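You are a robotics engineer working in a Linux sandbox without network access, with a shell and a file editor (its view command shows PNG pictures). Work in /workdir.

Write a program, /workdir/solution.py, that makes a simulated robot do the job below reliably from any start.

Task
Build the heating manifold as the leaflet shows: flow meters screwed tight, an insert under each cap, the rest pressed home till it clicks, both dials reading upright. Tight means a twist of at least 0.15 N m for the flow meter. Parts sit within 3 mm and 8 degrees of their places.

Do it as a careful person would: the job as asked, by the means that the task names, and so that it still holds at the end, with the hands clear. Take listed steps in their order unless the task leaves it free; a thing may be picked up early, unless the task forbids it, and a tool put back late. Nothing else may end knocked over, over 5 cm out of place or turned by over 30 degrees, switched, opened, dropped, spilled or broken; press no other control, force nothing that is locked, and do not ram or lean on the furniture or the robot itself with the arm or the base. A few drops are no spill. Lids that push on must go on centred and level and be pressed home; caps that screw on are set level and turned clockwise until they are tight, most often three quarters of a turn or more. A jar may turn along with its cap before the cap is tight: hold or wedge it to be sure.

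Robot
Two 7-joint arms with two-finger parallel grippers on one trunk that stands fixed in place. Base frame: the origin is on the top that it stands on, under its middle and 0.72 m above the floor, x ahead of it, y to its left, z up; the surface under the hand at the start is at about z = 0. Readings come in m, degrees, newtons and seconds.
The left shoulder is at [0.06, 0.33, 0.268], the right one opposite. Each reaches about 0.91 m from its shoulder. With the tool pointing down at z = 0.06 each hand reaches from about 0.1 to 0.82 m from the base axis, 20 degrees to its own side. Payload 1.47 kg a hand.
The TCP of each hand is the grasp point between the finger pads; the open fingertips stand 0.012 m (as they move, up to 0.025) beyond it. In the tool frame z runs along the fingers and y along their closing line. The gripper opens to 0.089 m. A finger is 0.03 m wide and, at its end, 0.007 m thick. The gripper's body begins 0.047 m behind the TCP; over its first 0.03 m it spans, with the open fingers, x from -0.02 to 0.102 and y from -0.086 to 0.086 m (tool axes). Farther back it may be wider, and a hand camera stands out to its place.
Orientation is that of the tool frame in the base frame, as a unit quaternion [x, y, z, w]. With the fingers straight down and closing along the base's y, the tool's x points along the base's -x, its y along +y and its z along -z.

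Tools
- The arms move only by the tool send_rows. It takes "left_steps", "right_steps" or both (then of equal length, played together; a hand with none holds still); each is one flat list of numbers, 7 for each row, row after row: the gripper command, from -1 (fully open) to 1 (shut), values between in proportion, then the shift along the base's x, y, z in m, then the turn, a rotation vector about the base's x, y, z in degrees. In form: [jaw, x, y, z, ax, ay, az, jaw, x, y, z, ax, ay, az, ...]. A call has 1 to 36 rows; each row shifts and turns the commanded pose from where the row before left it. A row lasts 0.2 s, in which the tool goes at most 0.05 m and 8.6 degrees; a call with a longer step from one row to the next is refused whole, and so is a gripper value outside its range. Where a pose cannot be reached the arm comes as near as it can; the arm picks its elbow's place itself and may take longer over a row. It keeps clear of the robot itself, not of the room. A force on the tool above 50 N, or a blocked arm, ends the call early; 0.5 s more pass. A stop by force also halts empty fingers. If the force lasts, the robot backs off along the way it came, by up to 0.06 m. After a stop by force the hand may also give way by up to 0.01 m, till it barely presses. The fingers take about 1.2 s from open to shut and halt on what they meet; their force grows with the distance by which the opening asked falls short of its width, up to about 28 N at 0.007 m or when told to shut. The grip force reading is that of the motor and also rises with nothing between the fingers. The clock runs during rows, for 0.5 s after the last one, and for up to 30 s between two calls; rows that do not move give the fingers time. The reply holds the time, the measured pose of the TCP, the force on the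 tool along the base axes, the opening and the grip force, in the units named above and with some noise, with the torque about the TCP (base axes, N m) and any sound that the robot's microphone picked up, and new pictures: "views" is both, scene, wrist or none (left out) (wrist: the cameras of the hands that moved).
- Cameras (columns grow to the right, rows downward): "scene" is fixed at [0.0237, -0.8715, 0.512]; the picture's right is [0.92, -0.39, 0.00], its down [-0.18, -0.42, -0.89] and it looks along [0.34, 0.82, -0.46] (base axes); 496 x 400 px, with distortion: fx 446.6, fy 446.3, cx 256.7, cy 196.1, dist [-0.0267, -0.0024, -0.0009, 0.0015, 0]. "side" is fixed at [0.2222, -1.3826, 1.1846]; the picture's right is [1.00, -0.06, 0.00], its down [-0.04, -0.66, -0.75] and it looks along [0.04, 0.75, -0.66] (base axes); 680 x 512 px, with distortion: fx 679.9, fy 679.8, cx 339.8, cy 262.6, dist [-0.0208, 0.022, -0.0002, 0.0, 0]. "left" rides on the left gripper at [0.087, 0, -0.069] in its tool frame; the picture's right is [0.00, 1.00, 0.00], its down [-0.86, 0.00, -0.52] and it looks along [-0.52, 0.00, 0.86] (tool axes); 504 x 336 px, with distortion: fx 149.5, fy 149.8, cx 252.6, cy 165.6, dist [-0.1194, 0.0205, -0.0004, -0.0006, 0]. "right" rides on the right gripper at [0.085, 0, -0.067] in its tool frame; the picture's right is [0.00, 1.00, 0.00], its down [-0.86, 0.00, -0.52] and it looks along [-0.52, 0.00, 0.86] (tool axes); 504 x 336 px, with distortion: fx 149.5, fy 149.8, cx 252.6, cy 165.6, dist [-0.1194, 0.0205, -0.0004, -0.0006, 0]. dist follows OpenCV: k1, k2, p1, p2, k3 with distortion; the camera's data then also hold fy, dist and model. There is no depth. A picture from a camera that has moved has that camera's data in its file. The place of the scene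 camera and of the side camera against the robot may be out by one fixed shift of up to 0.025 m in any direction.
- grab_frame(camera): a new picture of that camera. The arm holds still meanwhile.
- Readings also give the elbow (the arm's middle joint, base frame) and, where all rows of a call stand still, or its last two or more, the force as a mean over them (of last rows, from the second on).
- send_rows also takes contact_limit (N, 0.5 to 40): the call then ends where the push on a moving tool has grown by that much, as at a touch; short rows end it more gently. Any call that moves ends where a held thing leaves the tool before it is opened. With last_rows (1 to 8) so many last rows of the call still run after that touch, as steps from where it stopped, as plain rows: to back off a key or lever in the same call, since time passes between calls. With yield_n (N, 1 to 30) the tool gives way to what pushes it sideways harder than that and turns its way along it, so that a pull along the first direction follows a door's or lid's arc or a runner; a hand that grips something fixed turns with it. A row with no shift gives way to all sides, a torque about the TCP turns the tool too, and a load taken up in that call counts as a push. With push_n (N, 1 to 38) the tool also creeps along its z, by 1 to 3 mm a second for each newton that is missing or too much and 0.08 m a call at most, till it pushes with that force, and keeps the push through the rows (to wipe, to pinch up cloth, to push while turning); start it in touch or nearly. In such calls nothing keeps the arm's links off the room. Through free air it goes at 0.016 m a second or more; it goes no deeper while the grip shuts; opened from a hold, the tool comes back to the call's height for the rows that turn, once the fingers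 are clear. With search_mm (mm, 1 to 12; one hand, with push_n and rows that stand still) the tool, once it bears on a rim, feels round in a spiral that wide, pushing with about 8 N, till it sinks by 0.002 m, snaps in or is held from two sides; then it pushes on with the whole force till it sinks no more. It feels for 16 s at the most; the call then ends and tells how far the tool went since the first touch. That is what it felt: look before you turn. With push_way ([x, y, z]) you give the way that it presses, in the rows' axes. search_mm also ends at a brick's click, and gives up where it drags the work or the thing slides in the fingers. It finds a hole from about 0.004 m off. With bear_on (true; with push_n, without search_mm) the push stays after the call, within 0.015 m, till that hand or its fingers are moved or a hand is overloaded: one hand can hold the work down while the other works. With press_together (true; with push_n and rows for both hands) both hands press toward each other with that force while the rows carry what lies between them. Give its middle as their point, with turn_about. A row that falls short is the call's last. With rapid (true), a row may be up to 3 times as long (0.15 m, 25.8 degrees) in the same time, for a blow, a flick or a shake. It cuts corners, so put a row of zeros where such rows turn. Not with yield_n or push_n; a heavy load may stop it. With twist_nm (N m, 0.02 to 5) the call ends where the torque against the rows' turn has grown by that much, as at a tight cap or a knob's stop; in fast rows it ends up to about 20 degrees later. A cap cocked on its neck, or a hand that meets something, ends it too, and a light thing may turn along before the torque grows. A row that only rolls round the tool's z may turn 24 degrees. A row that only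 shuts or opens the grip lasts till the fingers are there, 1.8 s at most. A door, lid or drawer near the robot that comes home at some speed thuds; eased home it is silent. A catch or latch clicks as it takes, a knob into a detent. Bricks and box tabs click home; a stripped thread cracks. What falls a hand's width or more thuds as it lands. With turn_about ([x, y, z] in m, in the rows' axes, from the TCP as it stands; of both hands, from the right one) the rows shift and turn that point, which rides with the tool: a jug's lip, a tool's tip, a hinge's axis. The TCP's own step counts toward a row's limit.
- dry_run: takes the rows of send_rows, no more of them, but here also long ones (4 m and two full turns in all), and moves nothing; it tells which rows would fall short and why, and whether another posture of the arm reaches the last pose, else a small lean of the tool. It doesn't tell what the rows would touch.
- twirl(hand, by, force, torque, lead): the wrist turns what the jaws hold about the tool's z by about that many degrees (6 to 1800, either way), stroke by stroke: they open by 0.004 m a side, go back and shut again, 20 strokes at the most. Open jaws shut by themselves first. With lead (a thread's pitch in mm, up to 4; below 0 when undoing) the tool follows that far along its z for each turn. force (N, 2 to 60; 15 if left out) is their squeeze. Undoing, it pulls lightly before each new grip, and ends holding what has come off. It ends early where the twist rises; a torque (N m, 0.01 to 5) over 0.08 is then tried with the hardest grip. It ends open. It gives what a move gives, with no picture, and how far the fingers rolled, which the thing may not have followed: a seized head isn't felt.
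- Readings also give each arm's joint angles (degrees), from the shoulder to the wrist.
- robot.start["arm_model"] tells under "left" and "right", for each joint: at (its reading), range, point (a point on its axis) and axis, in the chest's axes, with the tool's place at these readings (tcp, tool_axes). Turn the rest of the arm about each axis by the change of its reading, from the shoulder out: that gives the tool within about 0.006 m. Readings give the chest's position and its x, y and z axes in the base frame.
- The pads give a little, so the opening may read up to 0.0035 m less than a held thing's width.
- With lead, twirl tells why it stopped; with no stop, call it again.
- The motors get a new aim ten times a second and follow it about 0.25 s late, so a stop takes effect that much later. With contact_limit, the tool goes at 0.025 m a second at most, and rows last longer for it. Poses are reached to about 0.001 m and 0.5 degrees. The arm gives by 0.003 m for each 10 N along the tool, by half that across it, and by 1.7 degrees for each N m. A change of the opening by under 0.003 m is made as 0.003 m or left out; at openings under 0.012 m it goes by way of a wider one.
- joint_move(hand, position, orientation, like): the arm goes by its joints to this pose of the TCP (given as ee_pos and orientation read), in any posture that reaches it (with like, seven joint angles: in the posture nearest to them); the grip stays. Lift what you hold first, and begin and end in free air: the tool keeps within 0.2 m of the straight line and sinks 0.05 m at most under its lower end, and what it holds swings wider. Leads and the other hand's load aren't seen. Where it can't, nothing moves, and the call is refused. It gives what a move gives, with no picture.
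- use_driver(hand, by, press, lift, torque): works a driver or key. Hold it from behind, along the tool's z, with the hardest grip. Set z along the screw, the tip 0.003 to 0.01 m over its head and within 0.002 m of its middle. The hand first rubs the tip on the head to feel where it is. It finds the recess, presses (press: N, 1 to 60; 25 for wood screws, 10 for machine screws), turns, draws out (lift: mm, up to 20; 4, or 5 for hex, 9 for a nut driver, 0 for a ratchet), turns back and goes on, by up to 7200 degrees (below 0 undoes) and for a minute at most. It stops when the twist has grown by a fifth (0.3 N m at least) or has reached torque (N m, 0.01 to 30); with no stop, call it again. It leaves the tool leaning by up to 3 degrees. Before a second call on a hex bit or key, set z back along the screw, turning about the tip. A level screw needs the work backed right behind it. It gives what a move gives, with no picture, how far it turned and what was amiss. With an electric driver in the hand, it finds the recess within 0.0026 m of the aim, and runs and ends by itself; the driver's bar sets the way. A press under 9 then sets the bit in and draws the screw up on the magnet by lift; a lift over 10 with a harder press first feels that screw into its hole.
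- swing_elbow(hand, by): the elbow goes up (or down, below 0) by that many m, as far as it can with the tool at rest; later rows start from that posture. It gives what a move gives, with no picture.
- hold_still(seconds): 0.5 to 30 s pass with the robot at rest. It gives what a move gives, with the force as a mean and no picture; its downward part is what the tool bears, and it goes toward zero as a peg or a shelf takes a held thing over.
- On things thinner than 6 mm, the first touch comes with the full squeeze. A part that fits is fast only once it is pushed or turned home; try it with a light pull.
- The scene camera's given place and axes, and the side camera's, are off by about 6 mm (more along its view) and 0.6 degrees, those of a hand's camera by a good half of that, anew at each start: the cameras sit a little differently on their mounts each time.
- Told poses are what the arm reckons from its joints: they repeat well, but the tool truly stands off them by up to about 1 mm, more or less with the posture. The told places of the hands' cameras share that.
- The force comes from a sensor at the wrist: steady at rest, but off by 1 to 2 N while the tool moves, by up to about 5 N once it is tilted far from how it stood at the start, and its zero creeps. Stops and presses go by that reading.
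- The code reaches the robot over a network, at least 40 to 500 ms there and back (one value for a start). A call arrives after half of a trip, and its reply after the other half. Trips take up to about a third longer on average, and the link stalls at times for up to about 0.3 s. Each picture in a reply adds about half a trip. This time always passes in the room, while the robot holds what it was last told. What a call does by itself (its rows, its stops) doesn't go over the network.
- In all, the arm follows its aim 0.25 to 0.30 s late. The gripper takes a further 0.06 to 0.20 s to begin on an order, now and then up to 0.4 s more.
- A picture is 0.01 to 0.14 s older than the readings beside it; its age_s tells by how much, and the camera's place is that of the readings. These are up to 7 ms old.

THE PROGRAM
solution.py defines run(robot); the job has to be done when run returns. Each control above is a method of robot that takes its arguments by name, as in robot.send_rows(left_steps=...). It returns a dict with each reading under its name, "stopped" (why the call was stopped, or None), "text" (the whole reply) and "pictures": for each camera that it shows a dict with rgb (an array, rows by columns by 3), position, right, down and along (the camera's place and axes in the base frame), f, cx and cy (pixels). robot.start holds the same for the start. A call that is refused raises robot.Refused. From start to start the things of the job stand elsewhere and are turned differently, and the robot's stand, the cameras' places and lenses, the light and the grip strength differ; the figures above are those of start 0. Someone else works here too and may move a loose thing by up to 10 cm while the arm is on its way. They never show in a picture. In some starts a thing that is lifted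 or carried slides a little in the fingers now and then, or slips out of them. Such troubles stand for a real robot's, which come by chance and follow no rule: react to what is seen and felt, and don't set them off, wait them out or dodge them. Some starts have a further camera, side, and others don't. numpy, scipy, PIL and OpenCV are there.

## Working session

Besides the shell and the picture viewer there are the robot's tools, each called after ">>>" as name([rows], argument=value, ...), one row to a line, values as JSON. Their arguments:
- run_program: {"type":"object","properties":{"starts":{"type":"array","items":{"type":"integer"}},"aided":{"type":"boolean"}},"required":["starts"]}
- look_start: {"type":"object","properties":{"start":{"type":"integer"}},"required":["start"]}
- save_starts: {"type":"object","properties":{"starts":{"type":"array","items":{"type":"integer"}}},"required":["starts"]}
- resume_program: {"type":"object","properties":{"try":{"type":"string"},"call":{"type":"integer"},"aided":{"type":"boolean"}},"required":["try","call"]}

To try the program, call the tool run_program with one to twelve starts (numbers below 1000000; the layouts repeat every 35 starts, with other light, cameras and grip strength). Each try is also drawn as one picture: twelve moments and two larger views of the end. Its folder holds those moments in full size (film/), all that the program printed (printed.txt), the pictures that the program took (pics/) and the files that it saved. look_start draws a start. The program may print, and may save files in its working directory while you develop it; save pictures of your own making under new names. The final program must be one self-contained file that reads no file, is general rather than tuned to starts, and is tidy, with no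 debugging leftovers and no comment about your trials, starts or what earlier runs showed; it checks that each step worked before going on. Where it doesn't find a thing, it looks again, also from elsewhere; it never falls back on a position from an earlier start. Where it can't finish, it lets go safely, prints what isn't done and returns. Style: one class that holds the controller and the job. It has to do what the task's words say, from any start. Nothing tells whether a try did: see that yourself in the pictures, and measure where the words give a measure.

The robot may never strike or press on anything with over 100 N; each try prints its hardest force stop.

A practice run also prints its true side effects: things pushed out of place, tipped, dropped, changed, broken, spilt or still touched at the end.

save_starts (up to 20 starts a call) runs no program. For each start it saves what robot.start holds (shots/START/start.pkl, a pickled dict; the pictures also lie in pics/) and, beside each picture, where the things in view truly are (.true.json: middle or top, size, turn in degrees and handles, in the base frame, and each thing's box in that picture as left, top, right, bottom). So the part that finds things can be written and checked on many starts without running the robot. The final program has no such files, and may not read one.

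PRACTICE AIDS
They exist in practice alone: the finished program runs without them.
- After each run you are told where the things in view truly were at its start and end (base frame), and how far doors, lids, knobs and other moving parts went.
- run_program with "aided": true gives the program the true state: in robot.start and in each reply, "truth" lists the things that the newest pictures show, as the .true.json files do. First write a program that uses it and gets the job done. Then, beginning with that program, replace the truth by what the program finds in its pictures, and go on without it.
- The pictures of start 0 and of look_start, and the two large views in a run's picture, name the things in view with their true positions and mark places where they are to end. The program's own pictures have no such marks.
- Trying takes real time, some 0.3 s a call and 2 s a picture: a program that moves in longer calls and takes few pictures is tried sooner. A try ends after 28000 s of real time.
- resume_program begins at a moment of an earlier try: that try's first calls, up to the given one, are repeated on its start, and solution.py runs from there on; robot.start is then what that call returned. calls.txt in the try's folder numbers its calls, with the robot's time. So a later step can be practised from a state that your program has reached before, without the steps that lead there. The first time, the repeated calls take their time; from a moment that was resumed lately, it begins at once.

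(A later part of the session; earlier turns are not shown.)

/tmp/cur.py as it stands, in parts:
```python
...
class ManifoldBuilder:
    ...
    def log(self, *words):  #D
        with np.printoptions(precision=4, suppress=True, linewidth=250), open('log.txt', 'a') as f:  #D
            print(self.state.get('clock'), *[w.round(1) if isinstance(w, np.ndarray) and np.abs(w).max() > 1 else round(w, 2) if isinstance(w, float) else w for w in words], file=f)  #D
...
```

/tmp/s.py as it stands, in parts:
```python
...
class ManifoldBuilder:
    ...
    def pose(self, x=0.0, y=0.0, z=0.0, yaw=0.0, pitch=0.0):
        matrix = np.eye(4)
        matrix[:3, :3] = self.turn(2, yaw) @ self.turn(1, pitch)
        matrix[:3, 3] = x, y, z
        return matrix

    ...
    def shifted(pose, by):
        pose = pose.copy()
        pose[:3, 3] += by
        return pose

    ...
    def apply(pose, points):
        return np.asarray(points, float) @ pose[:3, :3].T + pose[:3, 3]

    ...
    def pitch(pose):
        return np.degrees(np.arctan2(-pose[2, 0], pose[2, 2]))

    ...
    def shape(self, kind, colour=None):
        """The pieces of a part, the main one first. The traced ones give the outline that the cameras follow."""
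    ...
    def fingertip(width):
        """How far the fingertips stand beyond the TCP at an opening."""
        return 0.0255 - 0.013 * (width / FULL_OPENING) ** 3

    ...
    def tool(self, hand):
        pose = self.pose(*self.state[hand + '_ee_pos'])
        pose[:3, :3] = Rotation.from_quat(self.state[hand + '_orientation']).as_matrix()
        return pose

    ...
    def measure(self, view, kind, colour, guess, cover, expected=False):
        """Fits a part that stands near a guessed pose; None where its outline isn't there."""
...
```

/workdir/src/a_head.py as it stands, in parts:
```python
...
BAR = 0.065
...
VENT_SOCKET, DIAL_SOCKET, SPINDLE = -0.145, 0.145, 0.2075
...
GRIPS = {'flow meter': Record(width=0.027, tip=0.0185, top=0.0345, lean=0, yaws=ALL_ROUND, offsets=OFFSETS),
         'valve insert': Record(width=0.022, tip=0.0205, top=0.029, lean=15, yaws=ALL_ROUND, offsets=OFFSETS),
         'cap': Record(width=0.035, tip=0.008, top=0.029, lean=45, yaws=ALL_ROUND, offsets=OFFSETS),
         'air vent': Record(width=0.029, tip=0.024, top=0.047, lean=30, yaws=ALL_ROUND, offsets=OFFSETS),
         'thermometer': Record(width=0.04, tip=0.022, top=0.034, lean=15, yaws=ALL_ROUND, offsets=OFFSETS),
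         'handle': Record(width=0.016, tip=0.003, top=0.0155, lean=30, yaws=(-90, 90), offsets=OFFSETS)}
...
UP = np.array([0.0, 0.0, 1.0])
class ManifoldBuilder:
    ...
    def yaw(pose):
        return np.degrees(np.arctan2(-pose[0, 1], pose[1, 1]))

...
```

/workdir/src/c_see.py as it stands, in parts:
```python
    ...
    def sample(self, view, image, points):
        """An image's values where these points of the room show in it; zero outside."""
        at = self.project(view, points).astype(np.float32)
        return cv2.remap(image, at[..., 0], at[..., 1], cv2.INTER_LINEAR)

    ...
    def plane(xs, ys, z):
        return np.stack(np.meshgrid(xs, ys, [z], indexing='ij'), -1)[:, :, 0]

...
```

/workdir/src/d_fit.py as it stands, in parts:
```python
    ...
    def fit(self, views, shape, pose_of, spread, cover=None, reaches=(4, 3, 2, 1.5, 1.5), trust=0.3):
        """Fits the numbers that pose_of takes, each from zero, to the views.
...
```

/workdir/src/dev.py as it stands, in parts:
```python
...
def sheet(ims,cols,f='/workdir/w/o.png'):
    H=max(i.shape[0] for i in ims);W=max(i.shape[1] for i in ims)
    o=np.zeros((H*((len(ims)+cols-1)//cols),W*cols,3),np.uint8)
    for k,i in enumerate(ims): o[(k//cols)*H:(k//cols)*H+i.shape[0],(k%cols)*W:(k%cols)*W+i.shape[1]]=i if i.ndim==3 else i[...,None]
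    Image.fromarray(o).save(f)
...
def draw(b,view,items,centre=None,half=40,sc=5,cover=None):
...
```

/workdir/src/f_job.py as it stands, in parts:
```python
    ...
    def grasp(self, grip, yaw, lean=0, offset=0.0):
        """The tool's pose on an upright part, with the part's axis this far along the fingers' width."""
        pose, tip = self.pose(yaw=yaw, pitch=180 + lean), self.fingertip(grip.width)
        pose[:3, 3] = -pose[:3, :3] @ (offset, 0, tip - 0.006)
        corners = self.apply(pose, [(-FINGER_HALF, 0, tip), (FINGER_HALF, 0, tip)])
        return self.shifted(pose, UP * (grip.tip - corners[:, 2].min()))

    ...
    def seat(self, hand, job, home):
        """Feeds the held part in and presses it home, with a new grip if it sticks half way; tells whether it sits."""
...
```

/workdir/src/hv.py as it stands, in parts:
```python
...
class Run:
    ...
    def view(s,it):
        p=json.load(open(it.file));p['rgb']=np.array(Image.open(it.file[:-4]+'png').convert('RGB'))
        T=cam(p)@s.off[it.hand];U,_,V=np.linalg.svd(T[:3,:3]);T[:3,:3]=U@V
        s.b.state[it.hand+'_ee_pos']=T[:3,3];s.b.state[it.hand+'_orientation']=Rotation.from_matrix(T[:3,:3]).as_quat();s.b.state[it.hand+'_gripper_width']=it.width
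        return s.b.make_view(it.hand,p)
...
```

View /workdir/runs/028_start84/film.png

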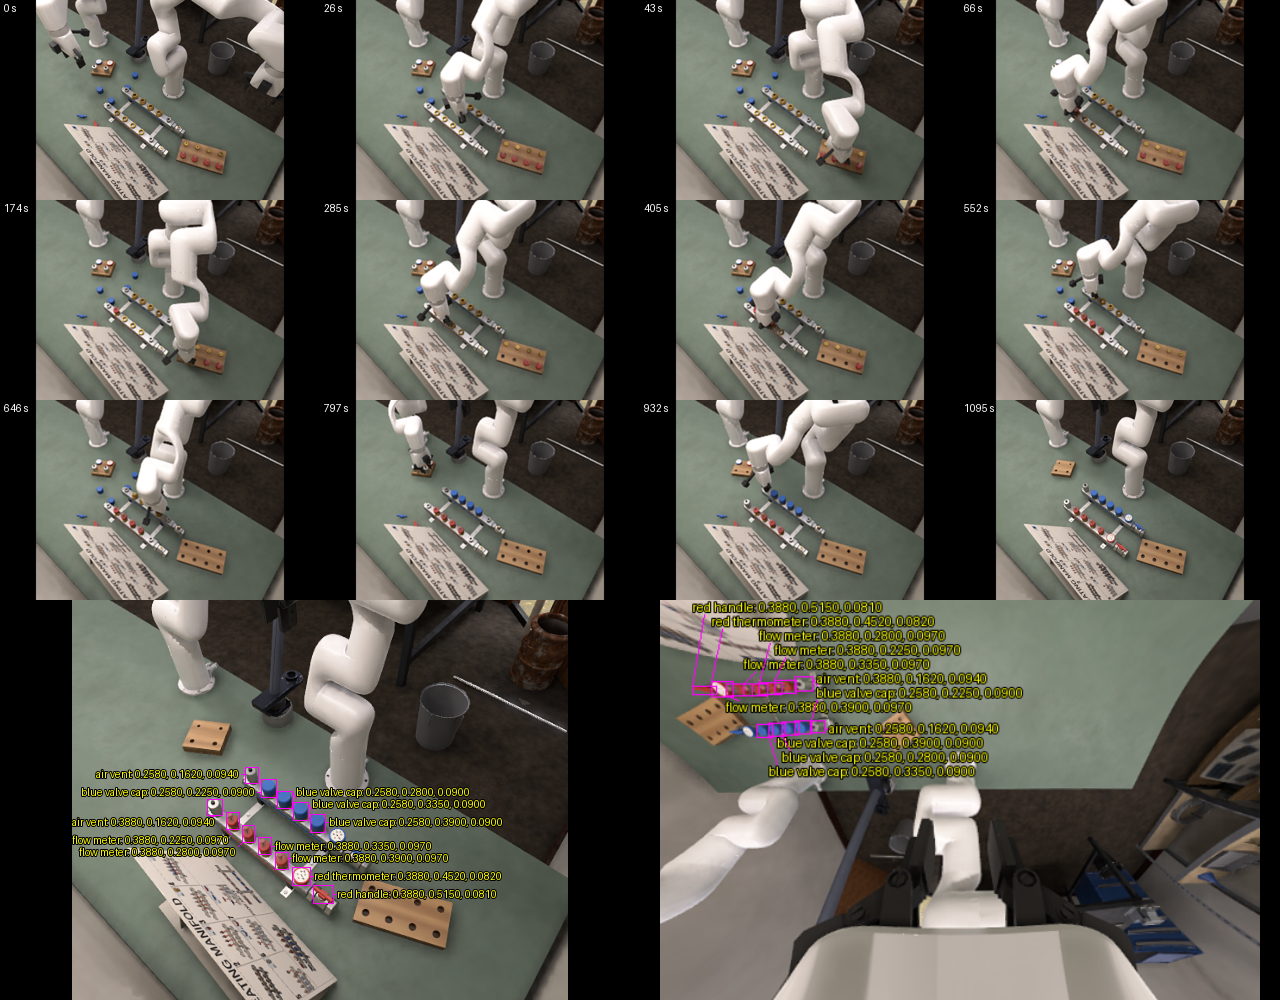

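```bash
cd /workdir/runs; awk '$1>775 && $1<880' 028_start57/log.txt | sed -E "s/'head pan, tilt': \[[^]]*\]//; s/ +/ /g" | grep -v " view " | cut -c1-170 | head -90; grep -n -i "refus" 028_start57/calls.txt | cut -c1-330 | head -8
```

```text
777.4 send_rows l [ 0.2595 -0.0704 0.1137] [ 60 5 4 132 0 43 3] F [0.1, -2.0, -0.5] w 0.0347 {'stopped': "the force on the tool changed by as much as was asked; the comma
779.8 send_rows10s l [ 0.2593 -0.0719 0.1072] [ 60 6 4 131 0 42 4] F [0.4, -1.6, -0.2] w 0.0347 {'stopped': 'it sank and bears again, or is held from two sides', ' since 
779.8 pressed [ 0.6 -1.8 0.6] True
781.2 send_rows l [ 0.2593 -0.0719 0.1072] [ 60 6 4 131 0 42 4] F [0.0, -0.3, -0.8] w 0.0347 
781.2 seated [-0.4 -3. -0.1]
782.2 send_rows l [ 0.2592 -0.0718 0.1071] [ 60 6 4 131 0 42 4] F [0.3, -0.2, -0.8] w 0.0441 
783.5 send_rows l [ 0.2593 -0.0717 0.1622] [ 59 1 4 128 0 52 4] F [0.0, -0.2, -0.5] w 0.0441 
783.5 fitted (array([ 0.3597, -2.9371, 0. ]), np.float64(1.0), 59, np.float64(0.4))
783.5 JOB cap blue
783.5 plan left cap [ 0.2078 -0.343 0. ] (0.035, 105, 0, 0) 43 [78.1 54. -0. 59.4 -0.9 66.6 3. ]
785.5 send_rows l [ 0.2592 -0.0719 0.162 ] [ 59 1 4 128 0 52 4] F [0.4, -0.1, -0.6] w 0.0469 
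787.7 joint_move l [ 0.2075 -0.3431 0.0878] [77 54 2 59 -2 67 4] 2.0 F [0.5, 0.1, -0.7] w 0.0469 
787.7 marks 0.0 2.21 0.67
787.7 marks -13.0 2.4 0.66
791.6 send_rows l [ 0.2084 -0.3437 0.043 ] [76 57 2 61 -2 62 3] F [0.3, -0.3, -0.9] w 0.0469 
792.4 send_rows l [ 0.2084 -0.3438 0.0432] [76 57 2 61 -2 62 3] F [0.2, 0.0, -0.8] w 0.0469 
792.4 MISSED
793.9 send_rows l [ 0.2077 -0.3437 0.0882] [76 54 2 59 -2 67 3] F [0.1, 0.1, -1.0] w 0.0469 
793.9 marks 0.0 2.15 0.68
793.9 marks 0.0 2.39 0.66
793.9 plan left cap [ 0.2077 -0.3439 0. ] (0.035, 45, 0, 0) 57 [ 78.1 54.3 -0. 58.9 -0.8 66.8 -57. ]
797.6 joint_move l [ 0.2083 -0.3442 0.0875] [ 78 54 -1 59 1 67 -58] 2.0 F [0.2, 0.0, -0.7] w 0.0469 
797.6 marks 1.0 1.84 0.69
797.6 marks 16.0 2.36 0.93
797.6 gone air vent None [ 0.2295 -0.4935 0.014 ]
801.5 send_rows l [ 0.2046 -0.3442 0.0323] [ 78 58 -1 61 0 61 -57] F [0.0, 0.0, -0.5] w 0.0469 
802.4 send_rows l [ 0.2045 -0.3446 0.033 ] [ 78 58 -1 61 1 61 -57] F [-0.1, 0.0, -1.0] w 0.0469 
802.4 low [-0.6195 0.4906 -0.0021] 0.88 57 -0.0
803.8 send_rows l [ 0.2056 -0.3456 0.0341] [ 78 58 0 60 0 62 -57] F [0.3, -0.3, 0.8] w 0.0343 
805.5 send_rows l [ 0.2047 -0.3446 0.075 ] [ 78 55 0 59 0 66 -57] F [0.2, 0.3, -1.3] w 0.0343 
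805.5 place cap [ 0.2592 -0.0135 0.075 ] 3 [ 60. -7.9 -0. 138.8 -0.1 49. -60. ]
807.6 joint_move l [ 0.248 -0.1568 0.2754] [ 70 9 -1 99 0 73 -58] 1.0 F [-0.2, -0.4, -0.9] w 0.0343 
809.3 joint_move l [ 0.2585 -0.0137 0.1544] [ 64 -8 -4 139 -1 49 -60] 4.0 F [0.2, 0.2, -1.0] w 0.0343 
809.3 hold 0 [-1.2 0.5 0. ] 1.0
811.1 send_rows l [ 0.2595 -0.0143 0.1387] [ 64 -6 -4 140 -1 47 -59] F [0.3, 0.1, -1.0] w 0.0343 
813.5 send_rows l [ 0.2594 -0.015 0.127 ] [ 63 -5 -3 140 -1 45 -60] F [-0.1, 0.1, -0.9] w 0.0343 {'stopped': "the force on the tool changed by as much as was asked; the c
816.3 send_rows10s l [ 0.2595 -0.0154 0.1169] [ 63 -4 -4 141 2 43 -62] F [-0.7, -0.2, 0.5] w 0.0343 {'stopped': 'it sank and bears again, or is held from two sides', ' si
816.3 REGRIP 0.01
817.3 send_rows l [ 0.2595 -0.0153 0.1168] [ 63 -4 -4 141 2 43 -62] F [0.2, 0.1, -1.0] w 0.0444 
818.1 send_rows l [ 0.2593 -0.0137 0.1133] [ 63 -3 -3 142 0 42 -60] F [-0.1, -0.2, -1.0] w 0.0444 
819.6 send_rows l [ 0.2592 -0.0137 0.1133] [ 63 -3 -3 142 0 42 -60] F [-0.3, 0.2, -0.6] w 0.0343 
820.8 send_rows l [ 0.2591 -0.0138 0.1132] [ 63 -3 -3 142 0 42 -60] F [-0.1, 0.0, 0.4] w 0.0343 {'stopped': "the force on the tool changed by as much as was asked; the co
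828.8 send_rows10s l [ 0.2562 -0.0143 0.1122] [ 63 -4 -1 143 -5 40 -54] F [-0.1, 0.2, 0.7] w 0.0339 {'stopped': 'it sank and bears again, or is held from two sides', ' si
830.2 send_rows l [ 0.2566 -0.0144 0.1117] [ 63 -4 -1 143 -5 40 -54] F [-1.3, 2.3, 6.0] w 0.0339 
831.7 send_rows l [ 0.2567 -0.0144 0.1116] [ 63 -4 -1 143 -5 40 -54] F [-2.8, 3.1, 12.2] w 0.0339 
833.1 send_rows l [ 0.2561 -0.0154 0.1107] [ 63 -4 -1 143 -5 40 -54] F [-2.5, 3.9, 16.3] w 0.0339 
834.6 send_rows l [ 0.2555 -0.0166 0.108 ] [ 63 -3 -1 143 -5 39 -55] F [-3.2, 0.7, 18.4] w 0.0347 {'heard': 'snap'}
834.6 pressed [-3.5 0.6 19.4] True
836.0 send_rows l [ 0.2555 -0.0166 0.108 ] [ 63 -3 -1 143 -4 39 -55] F [2.5, -6.4, 4.3] w 0.0347 
836.0 seated [-3.4 -2.7 -1.1]
837.7 send_rows l [ 0.2556 -0.0166 0.1079] [ 62 -3 -1 143 -4 39 -55] F [0.4, -0.2, -0.8] w 0.0437 
838.9 send_rows l [ 0.2544 -0.0126 0.1586] [ 62 -10 0 140 -4 48 -55] F [0.5, -0.1, -0.9] w 0.0437 
838.9 fitted (array([-2.0601, -4.3564, 0. ]), np.float64(1.0), 60, np.float64(15.1))
838.9 JOB cap blue
838.9 plan left cap [ 0.1437 -0.2805 0. ] (0.035, 180, -30, 0) 99 [71.7 44.7 -0. 77.2 29.9 71. 58.5]
842.7 send_rows l [ 0.2545 -0.0128 0.1588] [ 62 -10 0 140 -4 49 -55] F [0.3, 0.0, -0.8] w 0.0465 
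844.8 joint_move l [ 0.1986 -0.1161 0.2615] [ 62 2 5 109 13 75 2] 5.0 F [0.2, 0.1, -1.0] w 0.0465 
844.8 REFUSED [ 62.1 2.3 4.8 108.6 12.6 74.9 1.8] [71.7 44.7 -0. 77.2 29.9 71. 58.5]
847.0 joint_move l [ 0.1538 -0.2811 0.1534] [70 41 1 74 29 78 62] 1.0 F [0.0, 0.2, -0.9] w 0.0465 
847.0 REFUSED [70.3 40.7 1.1 73.8 28.7 77.7 62.1] [71.7 44.7 -0. 77.2 29.9 71. 58.5]
849.5 joint_move l [ 0.208 -0.3437 0.0898] [76 54 3 59 -3 67 3] 1.0 F [0.4, 0.1, -0.9] w 0.0465 
849.5 REFUSED [75.8 53.9 3.4 59.1 -3. 66.9 3.4] [71.7 44.7 -0. 77.2 29.9 71. 58.5]
849.5 NO WAY left [75.8 53.9 3.4 59.1 -3. 66.9 3.4] [71.7 44.7 -0. 77.2 29.9 71. 58.5]
849.5 plan right cap [ 0.1437 -0.2805 0. ] (0.035, 180, -45, 0) 134 [ 10.8 -15.9 0. 163.1 7.8 77.3 6. ]
855.5 joint_move l [0.3744 0.0774 0.5453] [ 39 2 1 59 -2 119 2] 1.0 F [0.4, 0.1, -1.1] w 0.0465 
858.1 joint_move l [0.2458 0.3304 0.6285] [ 0 -20 0 59 0 140 0] 1.0 F [0.0, -0.2, -0.9] w 0.0465 
859.5 send_rows r [ 0.2461 -0.3305 0.6282] [ 1 -20 0 59 0 140 0] F [-1.0, -1.0, 0.0] w 0.0476 
859.5 REFUSED [ 0.7 -19.5 -0.3 59.1 -0.4 140.5 0.3] [ 10.8 -15.9 0. 163.1 7.8 77.3 6. ]
860.6 joint_move r [ 0.2461 -0.3305 0.6282] [ 1 -20 0 59 0 140 0] 1.0 F [-1.0, -1.1, 0.1] w 0.0476 
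862.5 joint_move r [ 0.2407 -0.2962 0.4321] [ 6 -32 0 111 4 124 3] 0.0 F [-1.6, -0.8, -0.4] w 0.0476 
862.5 REFUSED [ 5.7 -32.4 0. 110.7 3.6 124.1 3.1] [ 10.8 -15.9 0. 163.1 7.8 77.3 6. ]
864.5 joint_move r [ 0.1565 -0.2804 0.1505] [ 10 -26 0 159 7 92 7] 1.0 F [-1.2, 0.0, -0.8] w 0.0476 
864.5 REFUSED [ 10.2 -25.9 0.2 158.9 7.3 91.9 7.2] [ 10.8 -15.9 0. 163.1 7.8 77.3 6. ]
864.5 NO WAY right [ 10.2 -25.9 0.2 158.9 7.3 91.9 7.2] [ 10.8 -15.9 0. 163.1 7.8 77.3 6. ]
864.5 plan right cap [ 0.1437 -0.2805 0. ] (0.035, -120, -30, -0.009) 139 [ 47.3 -35.8 0. 172.2 -6.6 73.1 -9. ]
869.4 joint_move r [ 0.1519 -0.2656 0.0914] [ 47 -36 0 172 -6 73 -9] 0.0 F [-0.7, -1.3, -0.4] w 0.0476 
875.3 send_rows r [ 0.1526 -0.265 0.0371] [ 46 -22 0 175 -8 56 -7] F [-1.2, -0.3, -0.7] w 0.0476 
875.3 low [-0.174 0.0197 0.0991] 0.88 60 -0.0
877.0 send_rows r [ 0.1528 -0.2648 0.0374] [ 46 -22 0 175 -8 56 -7] F [-1.1, -0.8, -0.2] w 0.0347 
878.6 send_rows r [ 0.1522 -0.2651 0.0786] [ 47 -33 1 173 -6 69 -9] F [-1.5, -1.1, -0.5] w 0.0347 
878.6 place cap [0.2591 0.0415 0.075 ] 2 [61.5 21.9 0. 99.5 0.4 88.2 1.5]
```

```bash
cd /workdir/runs; python - <<'E'
import re,glob,collections,numpy as np
st=collections.defaultdict(list);none=collections.Counter()
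for d in sorted(glob.glob('02[2-8]_*')):
    try: L=open(d+'/log.txt').read().split('\n')
    except: continue
    kind=None;seat=None
    for l in L:
        t=l.split()
        if len(t)>2 and t[1]=='place':
            m=re.match(r'\S+ place (.*?) \[(.*?)\]',l);kind=m.group(1);seat=[float(x) for x in m.group(2).split()]
        if len(t)>2 and t[1]=='fitted' and seat[2]>0.06:
            if t[2]=='None': none[kind]+=1;print(d,t[0],kind,'None');continue
            v=[float(x) for x in re.findall(r'-?\d+\.?\d*(?:e-?\d+)?',l.split('fitted')[1].replace('float64',''))]
            st[kind].append(v)
for k,v in st.items():
    v=np.array(v);print(k,len(v),'none',none[k],'off max',np.hypot(v[:,0],v[:,1]).max().round(1),'p95',np.percentile(np.hypot(v[:,0],v[:,1]),95).round(1),'share min',v[:,3].min(),'yaw',np.sort(np.abs(v[:,5]))[-4:] if k in('thermometer','handle') else '')
E
ls 028_start97 028_start97/film; tail -4 028_start97/calls.txt | cut -c1-260; ls 028_start97/pics | tail -4
```

```text
022_start83 596.4 valve insert None
022_start83 636.2 valve insert None
022_start83 678.0 valve insert None
022_start83 712.1 valve insert None
022_start84 564.9 valve insert None
022_start84 616.0 valve insert None
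022_start84 652.4 valve insert None
022_start85 543.1 valve insert None
022_start85 604.4 valve insert None
022_start85 635.6 valve insert None
022_start86 587.0 valve insert None
022_start86 624.8 valve insert None
022_start88 540.1 valve insert None
022_start88 573.1 valve insert None
022_start88 818.6 air vent None
022_start89 597.8 valve insert None
022_start89 668.6 valve insert None
022_start89 706.9 valve insert None
022_start90 534.1 valve insert None
022_start91 543.8 valve insert None
022_start91 575.0 valve insert None
022_start91 605.6 valve insert None
022_start94 551.9 valve insert None
022_start94 632.8 valve insert None
022_start94 670.0 valve insert None
022_start95 596.1 valve insert None
022_start95 630.5 valve insert None
022_start95 674.1 valve insert None
022_start95 705.3 valve insert None
022_start96 630.4 valve insert None
022_start96 665.0 valve insert None
022_start96 699.1 valve insert None
027_start37 546.2 valve insert None
027_start37 739.0 valve insert None
027_start37 770.0 valve insert None
027_start57 575.1 valve insert None
027_start57 715.6 valve insert None
027_start57 749.1 valve insert None
027_start74 682.5 valve insert None
027_start74 745.9 valve insert None
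027_start84 1016.1 valve insert None
027_start84 1098.1 valve insert None
028_start84 556.9 valve insert None
028_start84 596.8 valve insert None
028_start97 627.6 valve insert None
028_start97 652.5 valve insert None
flow meter 80 none 0 off max 5.1 p95 3.4 share min 0.81 yaw 
cap 78 none 0 off max 4.8 p95 3.0 share min 0.73 yaw 
air vent 39 none 1 off max 3.2 p95 2.1 share min 0.52 yaw 
thermometer 40 none 0 off max 4.7 p95 3.8 share min 0.91 yaw [1.1 1.1 2.1 7.1]
handle 40 none 0 off max 5.0 p95 3.3 share min 0.9 yaw [0.7 0.7 0.8 1. ]
valve insert 33 none 45 off max 5.5 p95 5.3 share min 0.52 yaw 
028_start97:
calls.txt
film
film.png
log.txt
pics
printed.txt
solution.py

028_start97/film:
00_0s.png
01_18s.png
02_43s.png
03_143s.png
04_233s.png
05_287s.png
06_396s.png
07_510s.png
08_600s.png
09_742s.png
10_869s.png
11_1005s.png
389 999.8 s send_rows
390 999.8 s grab_frame
391 1002.2 s joint_move
392 1004.5 s joint_move
412_right.json
412_right.png
424_right.json
424_right.png
```

```bash
cd /workdir/runs; grep -H "fitted" 02[2-8]_*/log.txt | grep -E "float64\(-?7\.1\)\)" | cut -c1-200; f=$(grep -l -E "fitted.*float64\(-?7\.1\)\)" 02[2-8]_*/log.txt); for g in $f; do echo $g; grep -B32 -A1 -E "fitted.*float64\(-?7\.1\)\)" $g | sed -E "s/'head pan, tilt': \[[^]]*\]//; s/ +/ /g" | grep -v " view " | cut -c1-165 | tail -30; done
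```

```text
027_start57/log.txt:1059.0 fitted (array([-0.9017,  0.5216,  0.    ]), np.float64(1.0), 105, np.float64(7.1))
027_start57/log.txt
1021.4 JOB thermometer blue
1021.4 plan right thermometer [ 0.1672 -0.4845 0.006 ] (0.04, 120, -15, 0) 105 [-56.4 -34.7 0. 166.7 1.1 62.9 3. ]
1025.9 joint_move l [0.2458 0.33 0.6282] [ 0 -20 0 60 0 140 0] 0.0 F [0.1, -0.3, -0.8] w 0.0493 
1027.1 send_rows r [ 0.2459 -0.3299 0.6282] [ 1 -20 0 59 0 140 0] F [-1.3, -1.3, 0.1] w 0.0514 
1030.2 joint_move r [ 0.1695 -0.489 0.1108] [-55 -35 -1 166 0 63 4] 1.0 F [-1.1, -0.8, 0.4] w 0.0514 
1030.2 marks 0.0 1.56 0.7
1034.4 send_rows r [ 0.1713 -0.4853 0.0553] [-54 -24 -2 171 1 48 4] F [-1.4, -0.7, 0.2] w 0.0514 
1034.4 marks 0.0 1.27 0.8
1034.4 low [-0.0361 0.3379 0.0097] 0.88 113 -13.0
1036.0 send_rows r [ 0.1711 -0.4853 0.0555] [-54 -24 -2 171 1 48 4] F [-1.6, -0.7, 0.6] w 0.0399 
1037.7 send_rows r [ 0.1713 -0.4849 0.0977] [-54 -33 -2 168 0 60 4] F [-1.3, -1.4, 0.4] w 0.0399 
1037.7 place thermometer [0.259 0.1041 0.065 ] 6 [ 59.7 4. 0. 127. 20. 46.4 93. ]
1039.8 joint_move r [ 0.2676 -0.2787 0.28 ] [ 2 -50 0 147 10 89 48] 1.0 F [-1.8, -1.1, -0.1] w 0.0395 
1042.0 joint_move r [0.2619 0.1008 0.1545] [ 53 4 7 127 19 46 94] 7.0 F [-1.2, -1.0, 0.0] w 0.0395 
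1042.0 hold 0 [-0.9997 -0.0333 0. ] 0.49 80
1043.8 send_rows r [0.2627 0.1008 0.1395] [ 53 5 7 128 20 44 93] F [-1.7, -0.5, -0.3] w 0.0395 
1045.4 send_rows r [0.2622 0.1009 0.134 ] [ 53 6 7 128 20 44 92] F [-1.6, -0.7, -0.2] w 0.0395 {'stopped': "the force on the tool changed by as much as was asked; th
1048.9 send_rows10s r [0.2611 0.1007 0.116 ] [ 52 8 8 129 22 41 90] F [-2.0, -0.8, 1.7] w 0.0395 {'stopped': 'it sank and bears again, or is held from two sides', ' 
1050.3 send_rows r [0.2611 0.101 0.1158] [ 52 8 8 129 22 41 90] F [-3.3, -3.1, 7.0] w 0.0395 
1051.8 send_rows r [0.261 0.101 0.1157] [ 52 8 8 129 22 41 90] F [-3.5, -5.5, 12.5] w 0.0395 
1053.2 send_rows r [0.261 0.101 0.1155] [ 52 8 8 129 22 41 90] F [-3.4, -7.5, 17.5] w 0.0395 
1054.7 send_rows r [0.2607 0.1007 0.1148] [ 52 8 8 129 22 40 90] F [-5.0, -8.7, 21.9] w 0.0395 {'heard': 'snap'}
1054.7 pressed [-3.3 -8.2 22.2] True
1056.1 send_rows r [0.2606 0.1006 0.1148] [ 52 8 8 129 22 40 90] F [-0.3, 3.0, 6.8] w 0.0395 
1056.1 seated [-1.6 -0. 0.3]
1057.8 send_rows r [0.2606 0.1005 0.1147] [ 52 8 8 129 22 40 90] F [-1.3, -0.6, 0.6] w 0.0493 
1059.0 send_rows r [0.2593 0.0974 0.1652] [ 52 2 8 127 20 49 93] F [-1.5, -0.7, 0.2] w 0.0493 
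1059.0 marks 7.0 1.63 0.7
1059.0 fitted (array([-0.9017, 0.5216, 0. ]), np.float64(1.0), 105, np.float64(7.1))
1059.0 JOB handle red
```

```bash
cd /workdir/src; cat t_pic.py dev.py fake.py; cd ../runs/027_start57; grep -n -E " view |JOB thermometer blue" log.txt | awk -F'[: ]' '$2>1020 && $2<1100' | head -20; grep -E "grab_frame" calls.txt | awk '$2>1020 && $2<1100'; ls pics | tail -24 | tr '\n' ' '
```

```text
"""t_pic.py RUN:clock[:n] : the last n whole views up to a time"""
from hv import *
R={};ims=[]
for arg in sys.argv[1:]:
    name,clock,*n=arg.split(':');name=name.replace('_','_start');r=R.get(name) or Run(name);R[name]=r
    for it in [it for it in r.items if it.clock<=float(clock)][-int(n[0] if n else 1):]:
        v=r.view(it);ims.append(draw(r.b,v,[],None,sc=1));cv2.putText(ims[-1],f'{name[-7:]} {it.clock} {v.tool[:3,3].round(2)}',(2,12),0,.45,(255,255,0),1)
sheet(ims,3)
import sys;sys.path.insert(0,'/workdir')
import pickle,glob,json,time
from solution import *
from fake import *
from PIL import Image
from scipy.optimize import least_squares
np.set_printoptions(precision=4,suppress=True,linewidth=170)
def sheet(ims,cols,f='/workdir/w/o.png'):
    H=max(i.shape[0] for i in ims);W=max(i.shape[1] for i in ims)
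    o=np.zeros((H*((len(ims)+cols-1)//cols),W*cols,3),np.uint8)
    for k,i in enumerate(ims): o[(k//cols)*H:(k//cols)*H+i.shape[0],(k%cols)*W:(k%cols)*W+i.shape[1]]=i if i.ndim==3 else i[...,None]
    Image.fromarray(o).save(f)
def survey(n):
    d=pickle.load(open(glob.glob(f'/workdir/runs/012_start{n}/**/survey.pkl',recursive=True)[0],'rb'))
    for t,v in d['views']: v.rgb=v.rgb.astype(np.float32)
    b=ManifoldBuilder(Fake(n%35));b.manifold=d['manifold']
    for t,v in d['views']: v.free=b.finger_mask(v)
    return b,d
SURVEYS=[10,27,23,26,28,16,33,3]

TRUTH=pickle.load(open('/workdir/w/truth.pkl','rb'))
def draw(b,view,items,centre=None,half=40,sc=5,cover=None):
    if centre is None: u0,v0,w,h=0,0,504,250
    else:
        c=b.project(view,np.array(centre));u0,v0,w,h=int(c[0])-half,int(c[1])-half,2*half,2*half
    g=min(2.2,130/np.median(view.rgb[:200,:,1]))
    im=cv2.warpAffine(np.clip(view.rgb*g,0,255).astype(np.uint8),np.float32([[sc,0,-u0*sc],[0,sc,-v0*sc]]),(int(w*sc),int(h*sc)),flags=cv2.INTER_CUBIC)
    for shape,pose in items:
        for _,_,uv,_ in b.outline(view,shape,pose,cover):
            for u in uv: cv2.circle(im,(int(round((u[0]-u0)*sc)),int(round((u[1]-v0)*sc))),1 if sc>3 else 0,(0,255,255),-1)
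    return im
"""Kinematic stand-in for the robot, to test the planner offline."""
import pickle, numpy as np, time
from scipy.spatial.transform import Rotation
class Refused(Exception): pass
class Fake:
    Refused=Refused
    def __init__(s,n):
        s.start=pickle.load(open(f'/workdir/shots/{n}/start.pkl','rb'));s.st=dict(s.start);s.log=[];s.st['stopped']=None
    def joint_move(s,hand,position,orientation,like):
        s.log.append((hand[0],np.round(like).astype(int).tolist()))
        s.st.update({hand+'_ee_pos':position,hand+'_orientation':orientation,hand+'_joint angles':like});return dict(s.st)
    def send_rows(s,**k): return dict(s.st)
    def grab_frame(s,camera): return {'pictures':{camera:s.start['pictures'][camera]}}
576:1021.4 view left
579:1021.4 JOB thermometer blue
584:1030.2 view right
587:1034.4 view right
595:1042.0 view right
609:1059.0 view right
617:1065.4 view right
620:1069.7 view right
627:1077.3 view right
642:1096.9 view right
378 1021.5 s grab_frame
382 1030.3 s grab_frame
384 1034.5 s grab_frame
389 1042.1 s grab_frame
400 1059.1 s grab_frame
404 1065.5 s grab_frame
407 1069.8 s grab_frame
412 1077.4 s grab_frame
424 1097.1 s grab_frame
428_right.json 428_right.png 430_right.json 430_right.png 435_right.json 435_right.png 447_right.json 447_right.png 451_right.json 451_right.png 454_right.json 454_right.png 459_right.json 459_right.png 471_right.json 471_right.png 475_right.json 475_right.png 478_right.json 478_right.png 484_right.json 484_right.png 496_right.json 496_right.png 
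```

```bash
cd /workdir/src; cat hv.py; cat > t_dial.py <<'E'
"""t_dial.py RUN clock... : views with the blue dial rectified"""
from hv import *
r=Run(sys.argv[1].replace('_','_start'));ims=[];b=r.b
for c in sys.argv[2:]:
    it=[it for it in r.items if it.clock<=float(c)][-1];v=r.view(it)
    ims.append(draw(b,v,[],None,sc=1)[:, 100:400])
    seat=b.manifold@b.pose(-BAR,DIAL_SOCKET,0.065);a=np.arange(-125,125)*0.0002
    m=b.measure(v,'thermometer','blue',seat,None,True)
    p=b.pose(*(m.pose if m else seat)[:3,3])
    im=np.clip(b.sample(v,v.rgb,b.apply(p,b.plane(-a,-a,0.034)))*1.4,0,255).astype(np.uint8).copy();cv2.line(im,(125,0),(125,250),(0,255,0),1);ims.append(im)
    print(c,m and (round(b.yaw(m.pose),1),round(m.share,2)))
sheet(ims,4)
E
python t_dial.py 027_57 1034.5 1042.1 1059.1 1077.4 1097.1 1200
```

```text
"""Rebuilds the views of a run from its pictures and log."""
from dev import *
import re,os
def nums(s): return np.array([float(x) for x in re.findall(r'-?\d+\.?\d*(?:e-?\d+)?',s)])
def cam(p):
    T=np.eye(4);T[:3,:3]=np.array([p['right'],p['down'],p['along']]).T;T[:3,3]=p['position'];return T
class Run:
    def __init__(s,name):
        s.name=name;s.dir='/workdir/runs/'+name;s.n=int(name.split('start')[1])
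        s.b=ManifoldBuilder(Fake(s.n%35))
        s.lines=[re.sub(r'np\.float64|array','',l) for l in open(s.dir+'/log.txt')]
        for l in s.lines:
            if ' calibrated ' in l:
                v=nums(l);s.b.manifold=s.b.pose(v[3],v[4],0,v[5]);s.b.mount={'right':v[6:12],'left':v[12:18]}
        pics=sorted((f for f in glob.glob(s.dir+'/pics/*.json') if not os.path.basename(f).startswith('000') and 'true' not in f),key=lambda f:int(os.path.basename(f).split('_')[0]))
        s.off={h:np.linalg.inv(cam(s.b.robot.start['pictures'][h]))@s.b.tool(h) for h in MIRROR}
        s.items=[];w={};job=None;part=None
        for i,l in enumerate(s.lines):
            t=l.split()
            if len(t)>2 and t[2] in('l','r') and ' w ' in l: w[t[2]]=float(re.search(r' w (\S+)',l).group(1))
            if t[1]=='JOB': job=' '.join(t[2:-1]),t[-1]
            if t[1]=='plan': part=nums(l[l.index('['):l.index(']')])
            if t[1]=='view':
                nxt=[]
                for m in s.lines[i+1:]:
                    if m.split()[0]!=t[0] or m.split()[1]=='view':break
                    nxt.append(m)
                prev=[m for m in s.lines[max(0,i-3):i] if '    ' in m[:14]]
                s.items.append(Record(k=len(s.items),file=pics[len(s.items)],hand=t[2],clock=float(t[0]),width=w[t[2][0]],job=job,part=part,next=nxt,prev=prev[-1] if prev else ''))
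        pr=open(s.dir+'/printed.txt').read() if os.path.exists(s.dir+'/printed.txt') else ''
    def view(s,it):
        p=json.load(open(it.file));p['rgb']=np.array(Image.open(it.file[:-4]+'png').convert('RGB'))
        T=cam(p)@s.off[it.hand];U,_,V=np.linalg.svd(T[:3,:3]);T[:3,:3]=U@V
        s.b.state[it.hand+'_ee_pos']=T[:3,3];s.b.state[it.hand+'_orientation']=Rotation.from_matrix(T[:3,:3]).as_quat();s.b.state[it.hand+'_gripper_width']=it.width
        return s.b.make_view(it.hand,p)
    def tag(s,it):
        x=' '.join(it.next)
        for k in('truth hover','hold','fitted',' low '):
            if k in x:return k.split()[-1]
        return 'look' if 'joint_move' in it.prev else 'rows'
def true_near(r,kind,p):
    ts=[t for t in TRUTH[r.n%35] if kind.split()[-1] in t['name'] and (kind!='valve insert' or 'insert' in t['name'])]
    t=min(ts,key=lambda t:np.linalg.norm(np.array(t['centre'][:2])-p[:2]))
    return r.b.pose(*t['centre'][:2],KINDS[kind].rest,t['yaw']+90)
1034.5 None
1042.1 None
1059.1 (np.float64(7.1), np.float64(0.99))
1077.4 (np.float64(6.1), np.float64(0.82))
1097.1 (np.float64(6.1), np.float64(0.89))
1200 (np.float64(6.1), np.float64(1.0))
```

View /workdir/w/o.png

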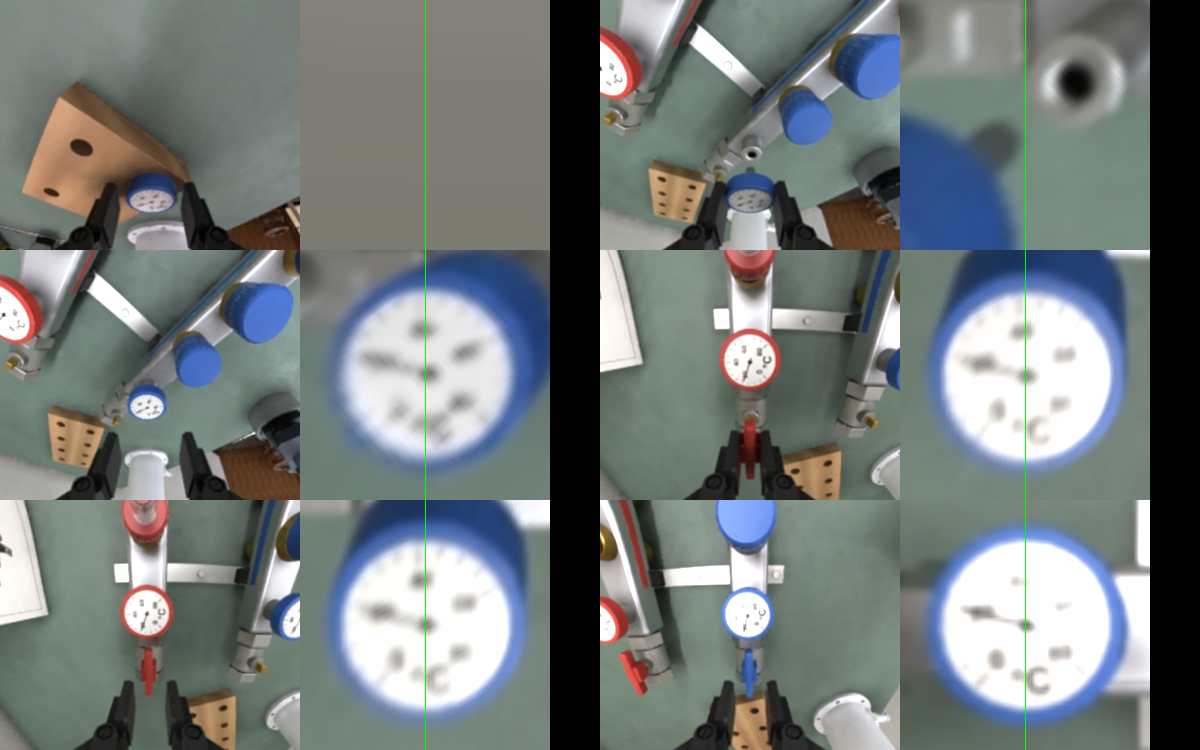

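```bash
cd /workdir/runs; python - <<'E'
import re,glob,collections,numpy as np
st=collections.defaultdict(list)
for d in sorted(glob.glob('02[0-8]_*')):
    try: L=open(d+'/log.txt').read().split('\n')
    except: continue
    kind=None
    for l in L:
        t=l.split()
        if len(t)>2 and t[1]=='place': kind=re.match(r'\S+ place (.*?) \[',l).group(1)
        if len(t)>2 and t[1]=='hold' and t[2]=='0':
            sh=float(l.split(']')[1].split()[0]);st[kind].append((sh,d,t[0]))
for k,v in st.items(): print(k,len(v),[(s,d[:3]+d[9:],c) for s,d,c in sorted(v) if s<0.7][:12])
E
awk '$1>840 && $1<880' 028_start97/log.txt | grep -E "JOB|pressed|seated|place|snap" | cut -c1-100; grep -E " 8[5-8][0-9]\.[0-9] s" 028_start97/calls.txt | tr '\n' ';'
```

```text
flow meter 99 [(0.53, '02117', '652.8'), (0.63, '0211', '420.8'), (0.65, '02117', '345.8'), (0.67, '02884', '304.2')]
valve insert 97 [(0.28, '0211', '936.6'), (0.28, '02117', '830.5'), (0.29, '02288', '529.9'), (0.29, '02288', '562.6'), (0.29, '02291', '565.2'), (0.29, '02295', '694.2'), (0.3, '02117', '1059.0'), (0.3, '0218', '814.8'), (0.3, '02292', '682.7'), (0.31, '02285', '532.2'), (0.32, '02118', '660.4'), (0.32, '0214', '587.4')]
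cap 95 [(0.45, '02284', '995.8'), (0.5, '02118', '1082.3'), (0.52, '02285', '684.9'), (0.53, '02286', '789.6'), (0.57, '02285', '716.4'), (0.6, '02767', '771.5'), (0.6, '02884', '708.1'), (0.63, '0218', '1017.2'), (0.65, '02784', '1376.9'), (0.66, '02296', '752.7'), (0.67, '02295', '818.2'), (0.68, '02290', '773.7')]
air vent 50 [(0.53, '02117', '1830.6'), (0.56, '02288', '801.4'), (0.57, '02283', '895.7'), (0.58, '02291', '780.1'), (0.61, '02117', '1791.7'), (0.61, '02283', '931.2'), (0.61, '02737', '917.7'), (0.62, '0218', '1186.3'), (0.62, '0218', '1221.4'), (0.62, '02767', '826.1'), (0.63, '02289', '873.8'), (0.63, '02290', '808.4')]
thermometer 51 [(0.38, '02295', '959.5'), (0.41, '02767', '938.7'), (0.43, '0218', '1731.4'), (0.46, '02857', '1113.0'), (0.49, '02757', '1042.0'), (0.52, '02737', '996.6'), (0.56, '02737', '1035.3'), (0.57, '02117', '2030.8'), (0.62, '0211', '2512.9'), (0.69, '02292', '985.0')]
handle 63 [(0.51, '0214', '1660.5'), (0.54, '02737', '1080.3'), (0.63, '02774', '1064.5'), (0.68, '0214', '1407.5')]
843.0 place thermometer [0.3869 0.1524 0.065 ] 6 [50.7 24.8  0.  97.7 16.7 57.6 85.5]
866.1     send_rows10s r [0.3891 0.1517 0.1141] [49 29  3 98 15 55 85]  F [-0.4, -0.1, 0.0] w 0.04 {
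866.1 pressed [-0.6 -0.2  0.2] True
867.5 seated [-1.3  2.4 -1.2]
869.9 JOB thermometer blue
318 850.2 s send_rows;319 866.1 s send_rows;320 867.5 s send_rows;321 868.7 s send_rows;322 869.9 s send_rows;323 869.9 s grab_frame;324 871.8 s send_rows;325 874.4 s joint_move;326 876.8 s joint_move;327 876.8 s grab_frame;328 880.2 s send_rows;329 881.0 s send_rows;330 881.0 s grab_frame;331 882.8 s send_rows;332 884.4 s send_rows;333 886.6 s joint_move;334 888.9 s joint_move;335 889.0 s grab_frame;
```

```bash
cd /workdir/src; cat > t_hold.py <<'E'
"""t_hold.py RUN:clock ... : the part between the fingers, enlarged"""
from hv import *
ims=[];R={}
for arg in sys.argv[1:]:
    name,c=arg.split(':');name=name.replace('_','_start');r=R.get(name) or Run(name);R[name]=r
    it=[it for it in r.items if it.clock<=float(c)][-1];v=r.view(it)
    im=draw(r.b,v,[],r.b.apply(v.tool,(0,0,0.02)),half=50,sc=3);cv2.putText(im,f'{arg} lean {np.degrees(np.arccos(-v.tool[2,2])):.0f}',(2,12),0,.45,(255,255,0),1);ims.append(im)
sheet(ims,4)
E
python t_hold.py 022_95:959.5 027_67:938.7 028_57:1113.0 027_57:1042.0 027_37:996.6 027_37:1035.3 022_92:985.0 028_97:889.0; awk '$1>843 && $1<870' ../runs/028_start97/log.txt | sed -E "s/'head pan, tilt': \[[^]]*\]//; s/ +/ /g" | cut -c1-330
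```

```text
845.8 joint_move r [0.3585 0.1276 0.2576] [48 13 2 97 16 70 86] 2.0 F [0.3, -0.3, 0.0] w 0.04 
846.8 joint_move r [0.3904 0.1494 0.1542] [48 24 2 98 16 57 86] 2.0 F [0.4, -0.1, 0.0] w 0.04 
846.8 view right
846.8 hold 0 [ 1.4 -0.8 0. ] 0.83
846.8 marks -1.0 1.45 0.8
848.2 send_rows r [0.3903 0.1492 0.1404] [48 26 3 98 16 57 85] F [0.2, 0.1, -0.2] w 0.04 
850.2 send_rows r [0.3891 0.1507 0.1314] [48 27 3 98 17 56 84] F [-0.5, 1.8, -0.6] w 0.04 {'stopped': "the force on the tool changed by as much as was asked; the commanded pose now lies on the row's line, as far along as the tool got"}
866.1 send_rows10s r [0.3891 0.1517 0.1141] [49 29 3 98 15 55 85] F [-0.4, -0.1, 0.0] w 0.04 {'stopped': 'it sank and bears again, or is held from two sides', ' since the first touch': [-0.0007, 0.0011, -0.0014], 'heard': 'snap'}
866.1 pressed [-0.6 -0.2 0.2] True
867.5 send_rows r [0.3891 0.1518 0.114 ] [49 29 3 98 15 55 85] F [-3.2, -3.3, 2.1] w 0.04 
867.5 seated [-1.3 2.4 -1.2]
868.7 send_rows r [0.3893 0.1518 0.114 ] [49 29 3 97 14 56 85] F [0.2, -0.3, 0.0] w 0.0484 
869.9 send_rows r [0.389 0.1524 0.1696] [49 25 3 93 14 63 87] F [0.7, 0.0, 0.4] w 0.0488 
869.9 view right
869.9 marks 0.0 1.67 0.7
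869.9 fitted (array([-1.3713, 0.3609, 0. ]), np.float64(1.0), 106, np.float64(0.1))
869.9 JOB thermometer blue
869.9 plan right thermometer [ 0.2529 -0.4725 0.006 ] (0.04, 120, 0, 0) 58 [-36.6 -37.8 0. 171.2 -0.6 46.6 24. ]
```

View /workdir/w/o.png

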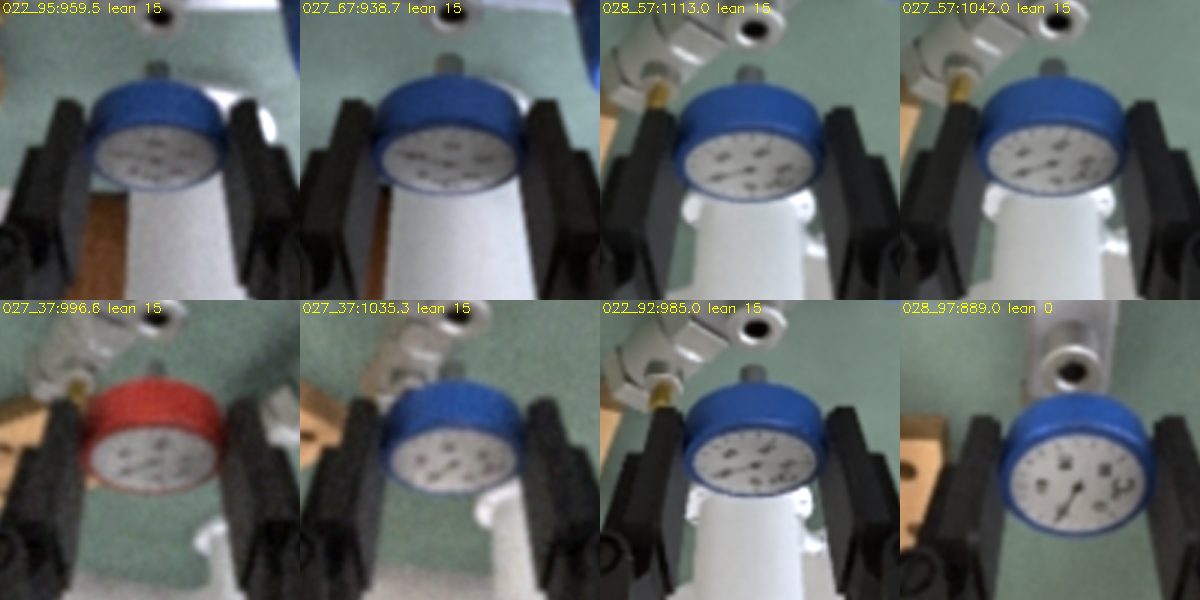

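```bash
cd /workdir/src; cat > t_hold2.py <<'E'
from hv import *
ims=[];R={}
for arg in sys.argv[1:]:
    name,c=arg.split(':');name=name.replace('_','_start');r=R.get(name) or Run(name);R[name]=r;b=r.b
    k=[it for it in r.items if it.clock<=float(c)][-1].k
    for it in (r.items[k-1],r.items[k]):
        v=r.view(it);lean=round(b.pitch(v.tool)%360-180)
        lean=int(round(lean/15)*15);g=GRIPS['thermometer']
        hold=np.linalg.inv(b.grasp(g,0,lean,0));start=v.tool@hold;shape=b.shape('thermometer',it.job[1])
        pads=v.tool@b.pose(z=b.fingertip(g.width)-0.006);across=v.tool[:3,1]
        def pose_of(n): return b.shifted(pads@b.pose(pitch=n[2])@np.linalg.inv(pads)@start,n[0]*across+n[1]*UP+n[3]*np.cross(across,UP))
        out=[]
        for spread in ((0.001,0.004,0,0),(0.001,0.004,6,0),(0.001,0.004,6,0.002)):
            n,s,cnt=b.fit([v],shape,pose_of,spread,None,(6,4,3,2,1.5,1.5));out.append((n*(1000,1000,1,1000)).round(1).tolist()+[round(float(s),2)])
        print(arg,lean,out)
        im=draw(b,v,[(shape,start)],b.apply(v.tool,(0,0,0.02)),half=50,sc=3);ims.append(im)
sheet(ims,4)
E
python t_hold2.py 022_95:959.5 028_57:1113.0 027_57:1042.0 027_37:996.6 022_92:985.0 028_97:889.0
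```

```text
022_95:959.5 -15 [[0.6, -1.2, 0.0, 0.0, 0.53], [0.4, -1.1, 0.4, 0.0, 0.52], [0.1, -4.0, -1.5, 5.5, 0.91]]
022_95:959.5 -15 [[-1.4, 0.5, 0.0, 0.0, 0.4], [0.7, 2.0, -8.1, 0.0, 0.51], [0.3, -0.7, -5.6, 2.9, 0.53]]
028_57:1113.0 -15 [[0.4, 2.2, 0.0, 0.0, 0.91], [0.4, 2.2, 0.3, 0.0, 0.9], [0.5, 1.0, -0.6, 2.1, 0.99]]
028_57:1113.0 -15 [[-0.4, 2.3, 0.0, 0.0, 0.57], [-0.5, 1.7, 1.9, 0.0, 0.53], [-0.3, -0.5, -0.1, 4.1, 0.71]]
027_57:1042.0 -15 [[1.6, -0.1, 0.0, 0.0, 0.85], [1.5, -0.1, 0.4, 0.0, 0.84], [1.6, -1.5, -0.6, 2.5, 0.98]]
027_57:1042.0 -15 [[0.3, -0.2, 0.0, 0.0, 0.47], [0.3, -0.9, 2.0, 0.0, 0.47], [0.4, -3.5, -0.2, 4.7, 0.73]]
027_37:996.6 -15 [[0.3, -0.2, 0.0, 0.0, 0.67], [0.3, -0.3, 0.9, 0.0, 0.65], [0.3, -2.8, -1.5, 4.9, 0.9]]
027_37:996.6 -15 [[0.2, -0.1, 0.0, 0.0, 0.5], [0.1, -0.5, 1.9, 0.0, 0.67], [0.0, -3.9, -0.8, 6.2, 1.0]]
022_92:985.0 -15 [[2.2, 0.5, 0.0, 0.0, 0.83], [2.2, 0.5, 0.8, 0.0, 0.84], [2.2, -1.2, -0.6, 3.0, 1.0]]
022_92:985.0 -15 [[0.9, 0.6, 0.0, 0.0, 0.54], [0.4, -0.0, 2.1, 0.0, 0.54], [0.5, -2.9, 0.1, 5.0, 0.78]]
028_97:889.0 0 [[5.5, 6.2, 0.0, 0.0, 0.96], [5.5, 6.2, 0.3, 0.0, 0.97], [5.4, 4.6, -1.1, 1.7, 0.97]]
028_97:889.0 0 [[3.8, 5.5, 0.0, 0.0, 0.42], [6.6, 6.1, 0.1, 0.0, 0.92], [6.2, 3.6, -1.9, 2.6, 0.98]]
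```

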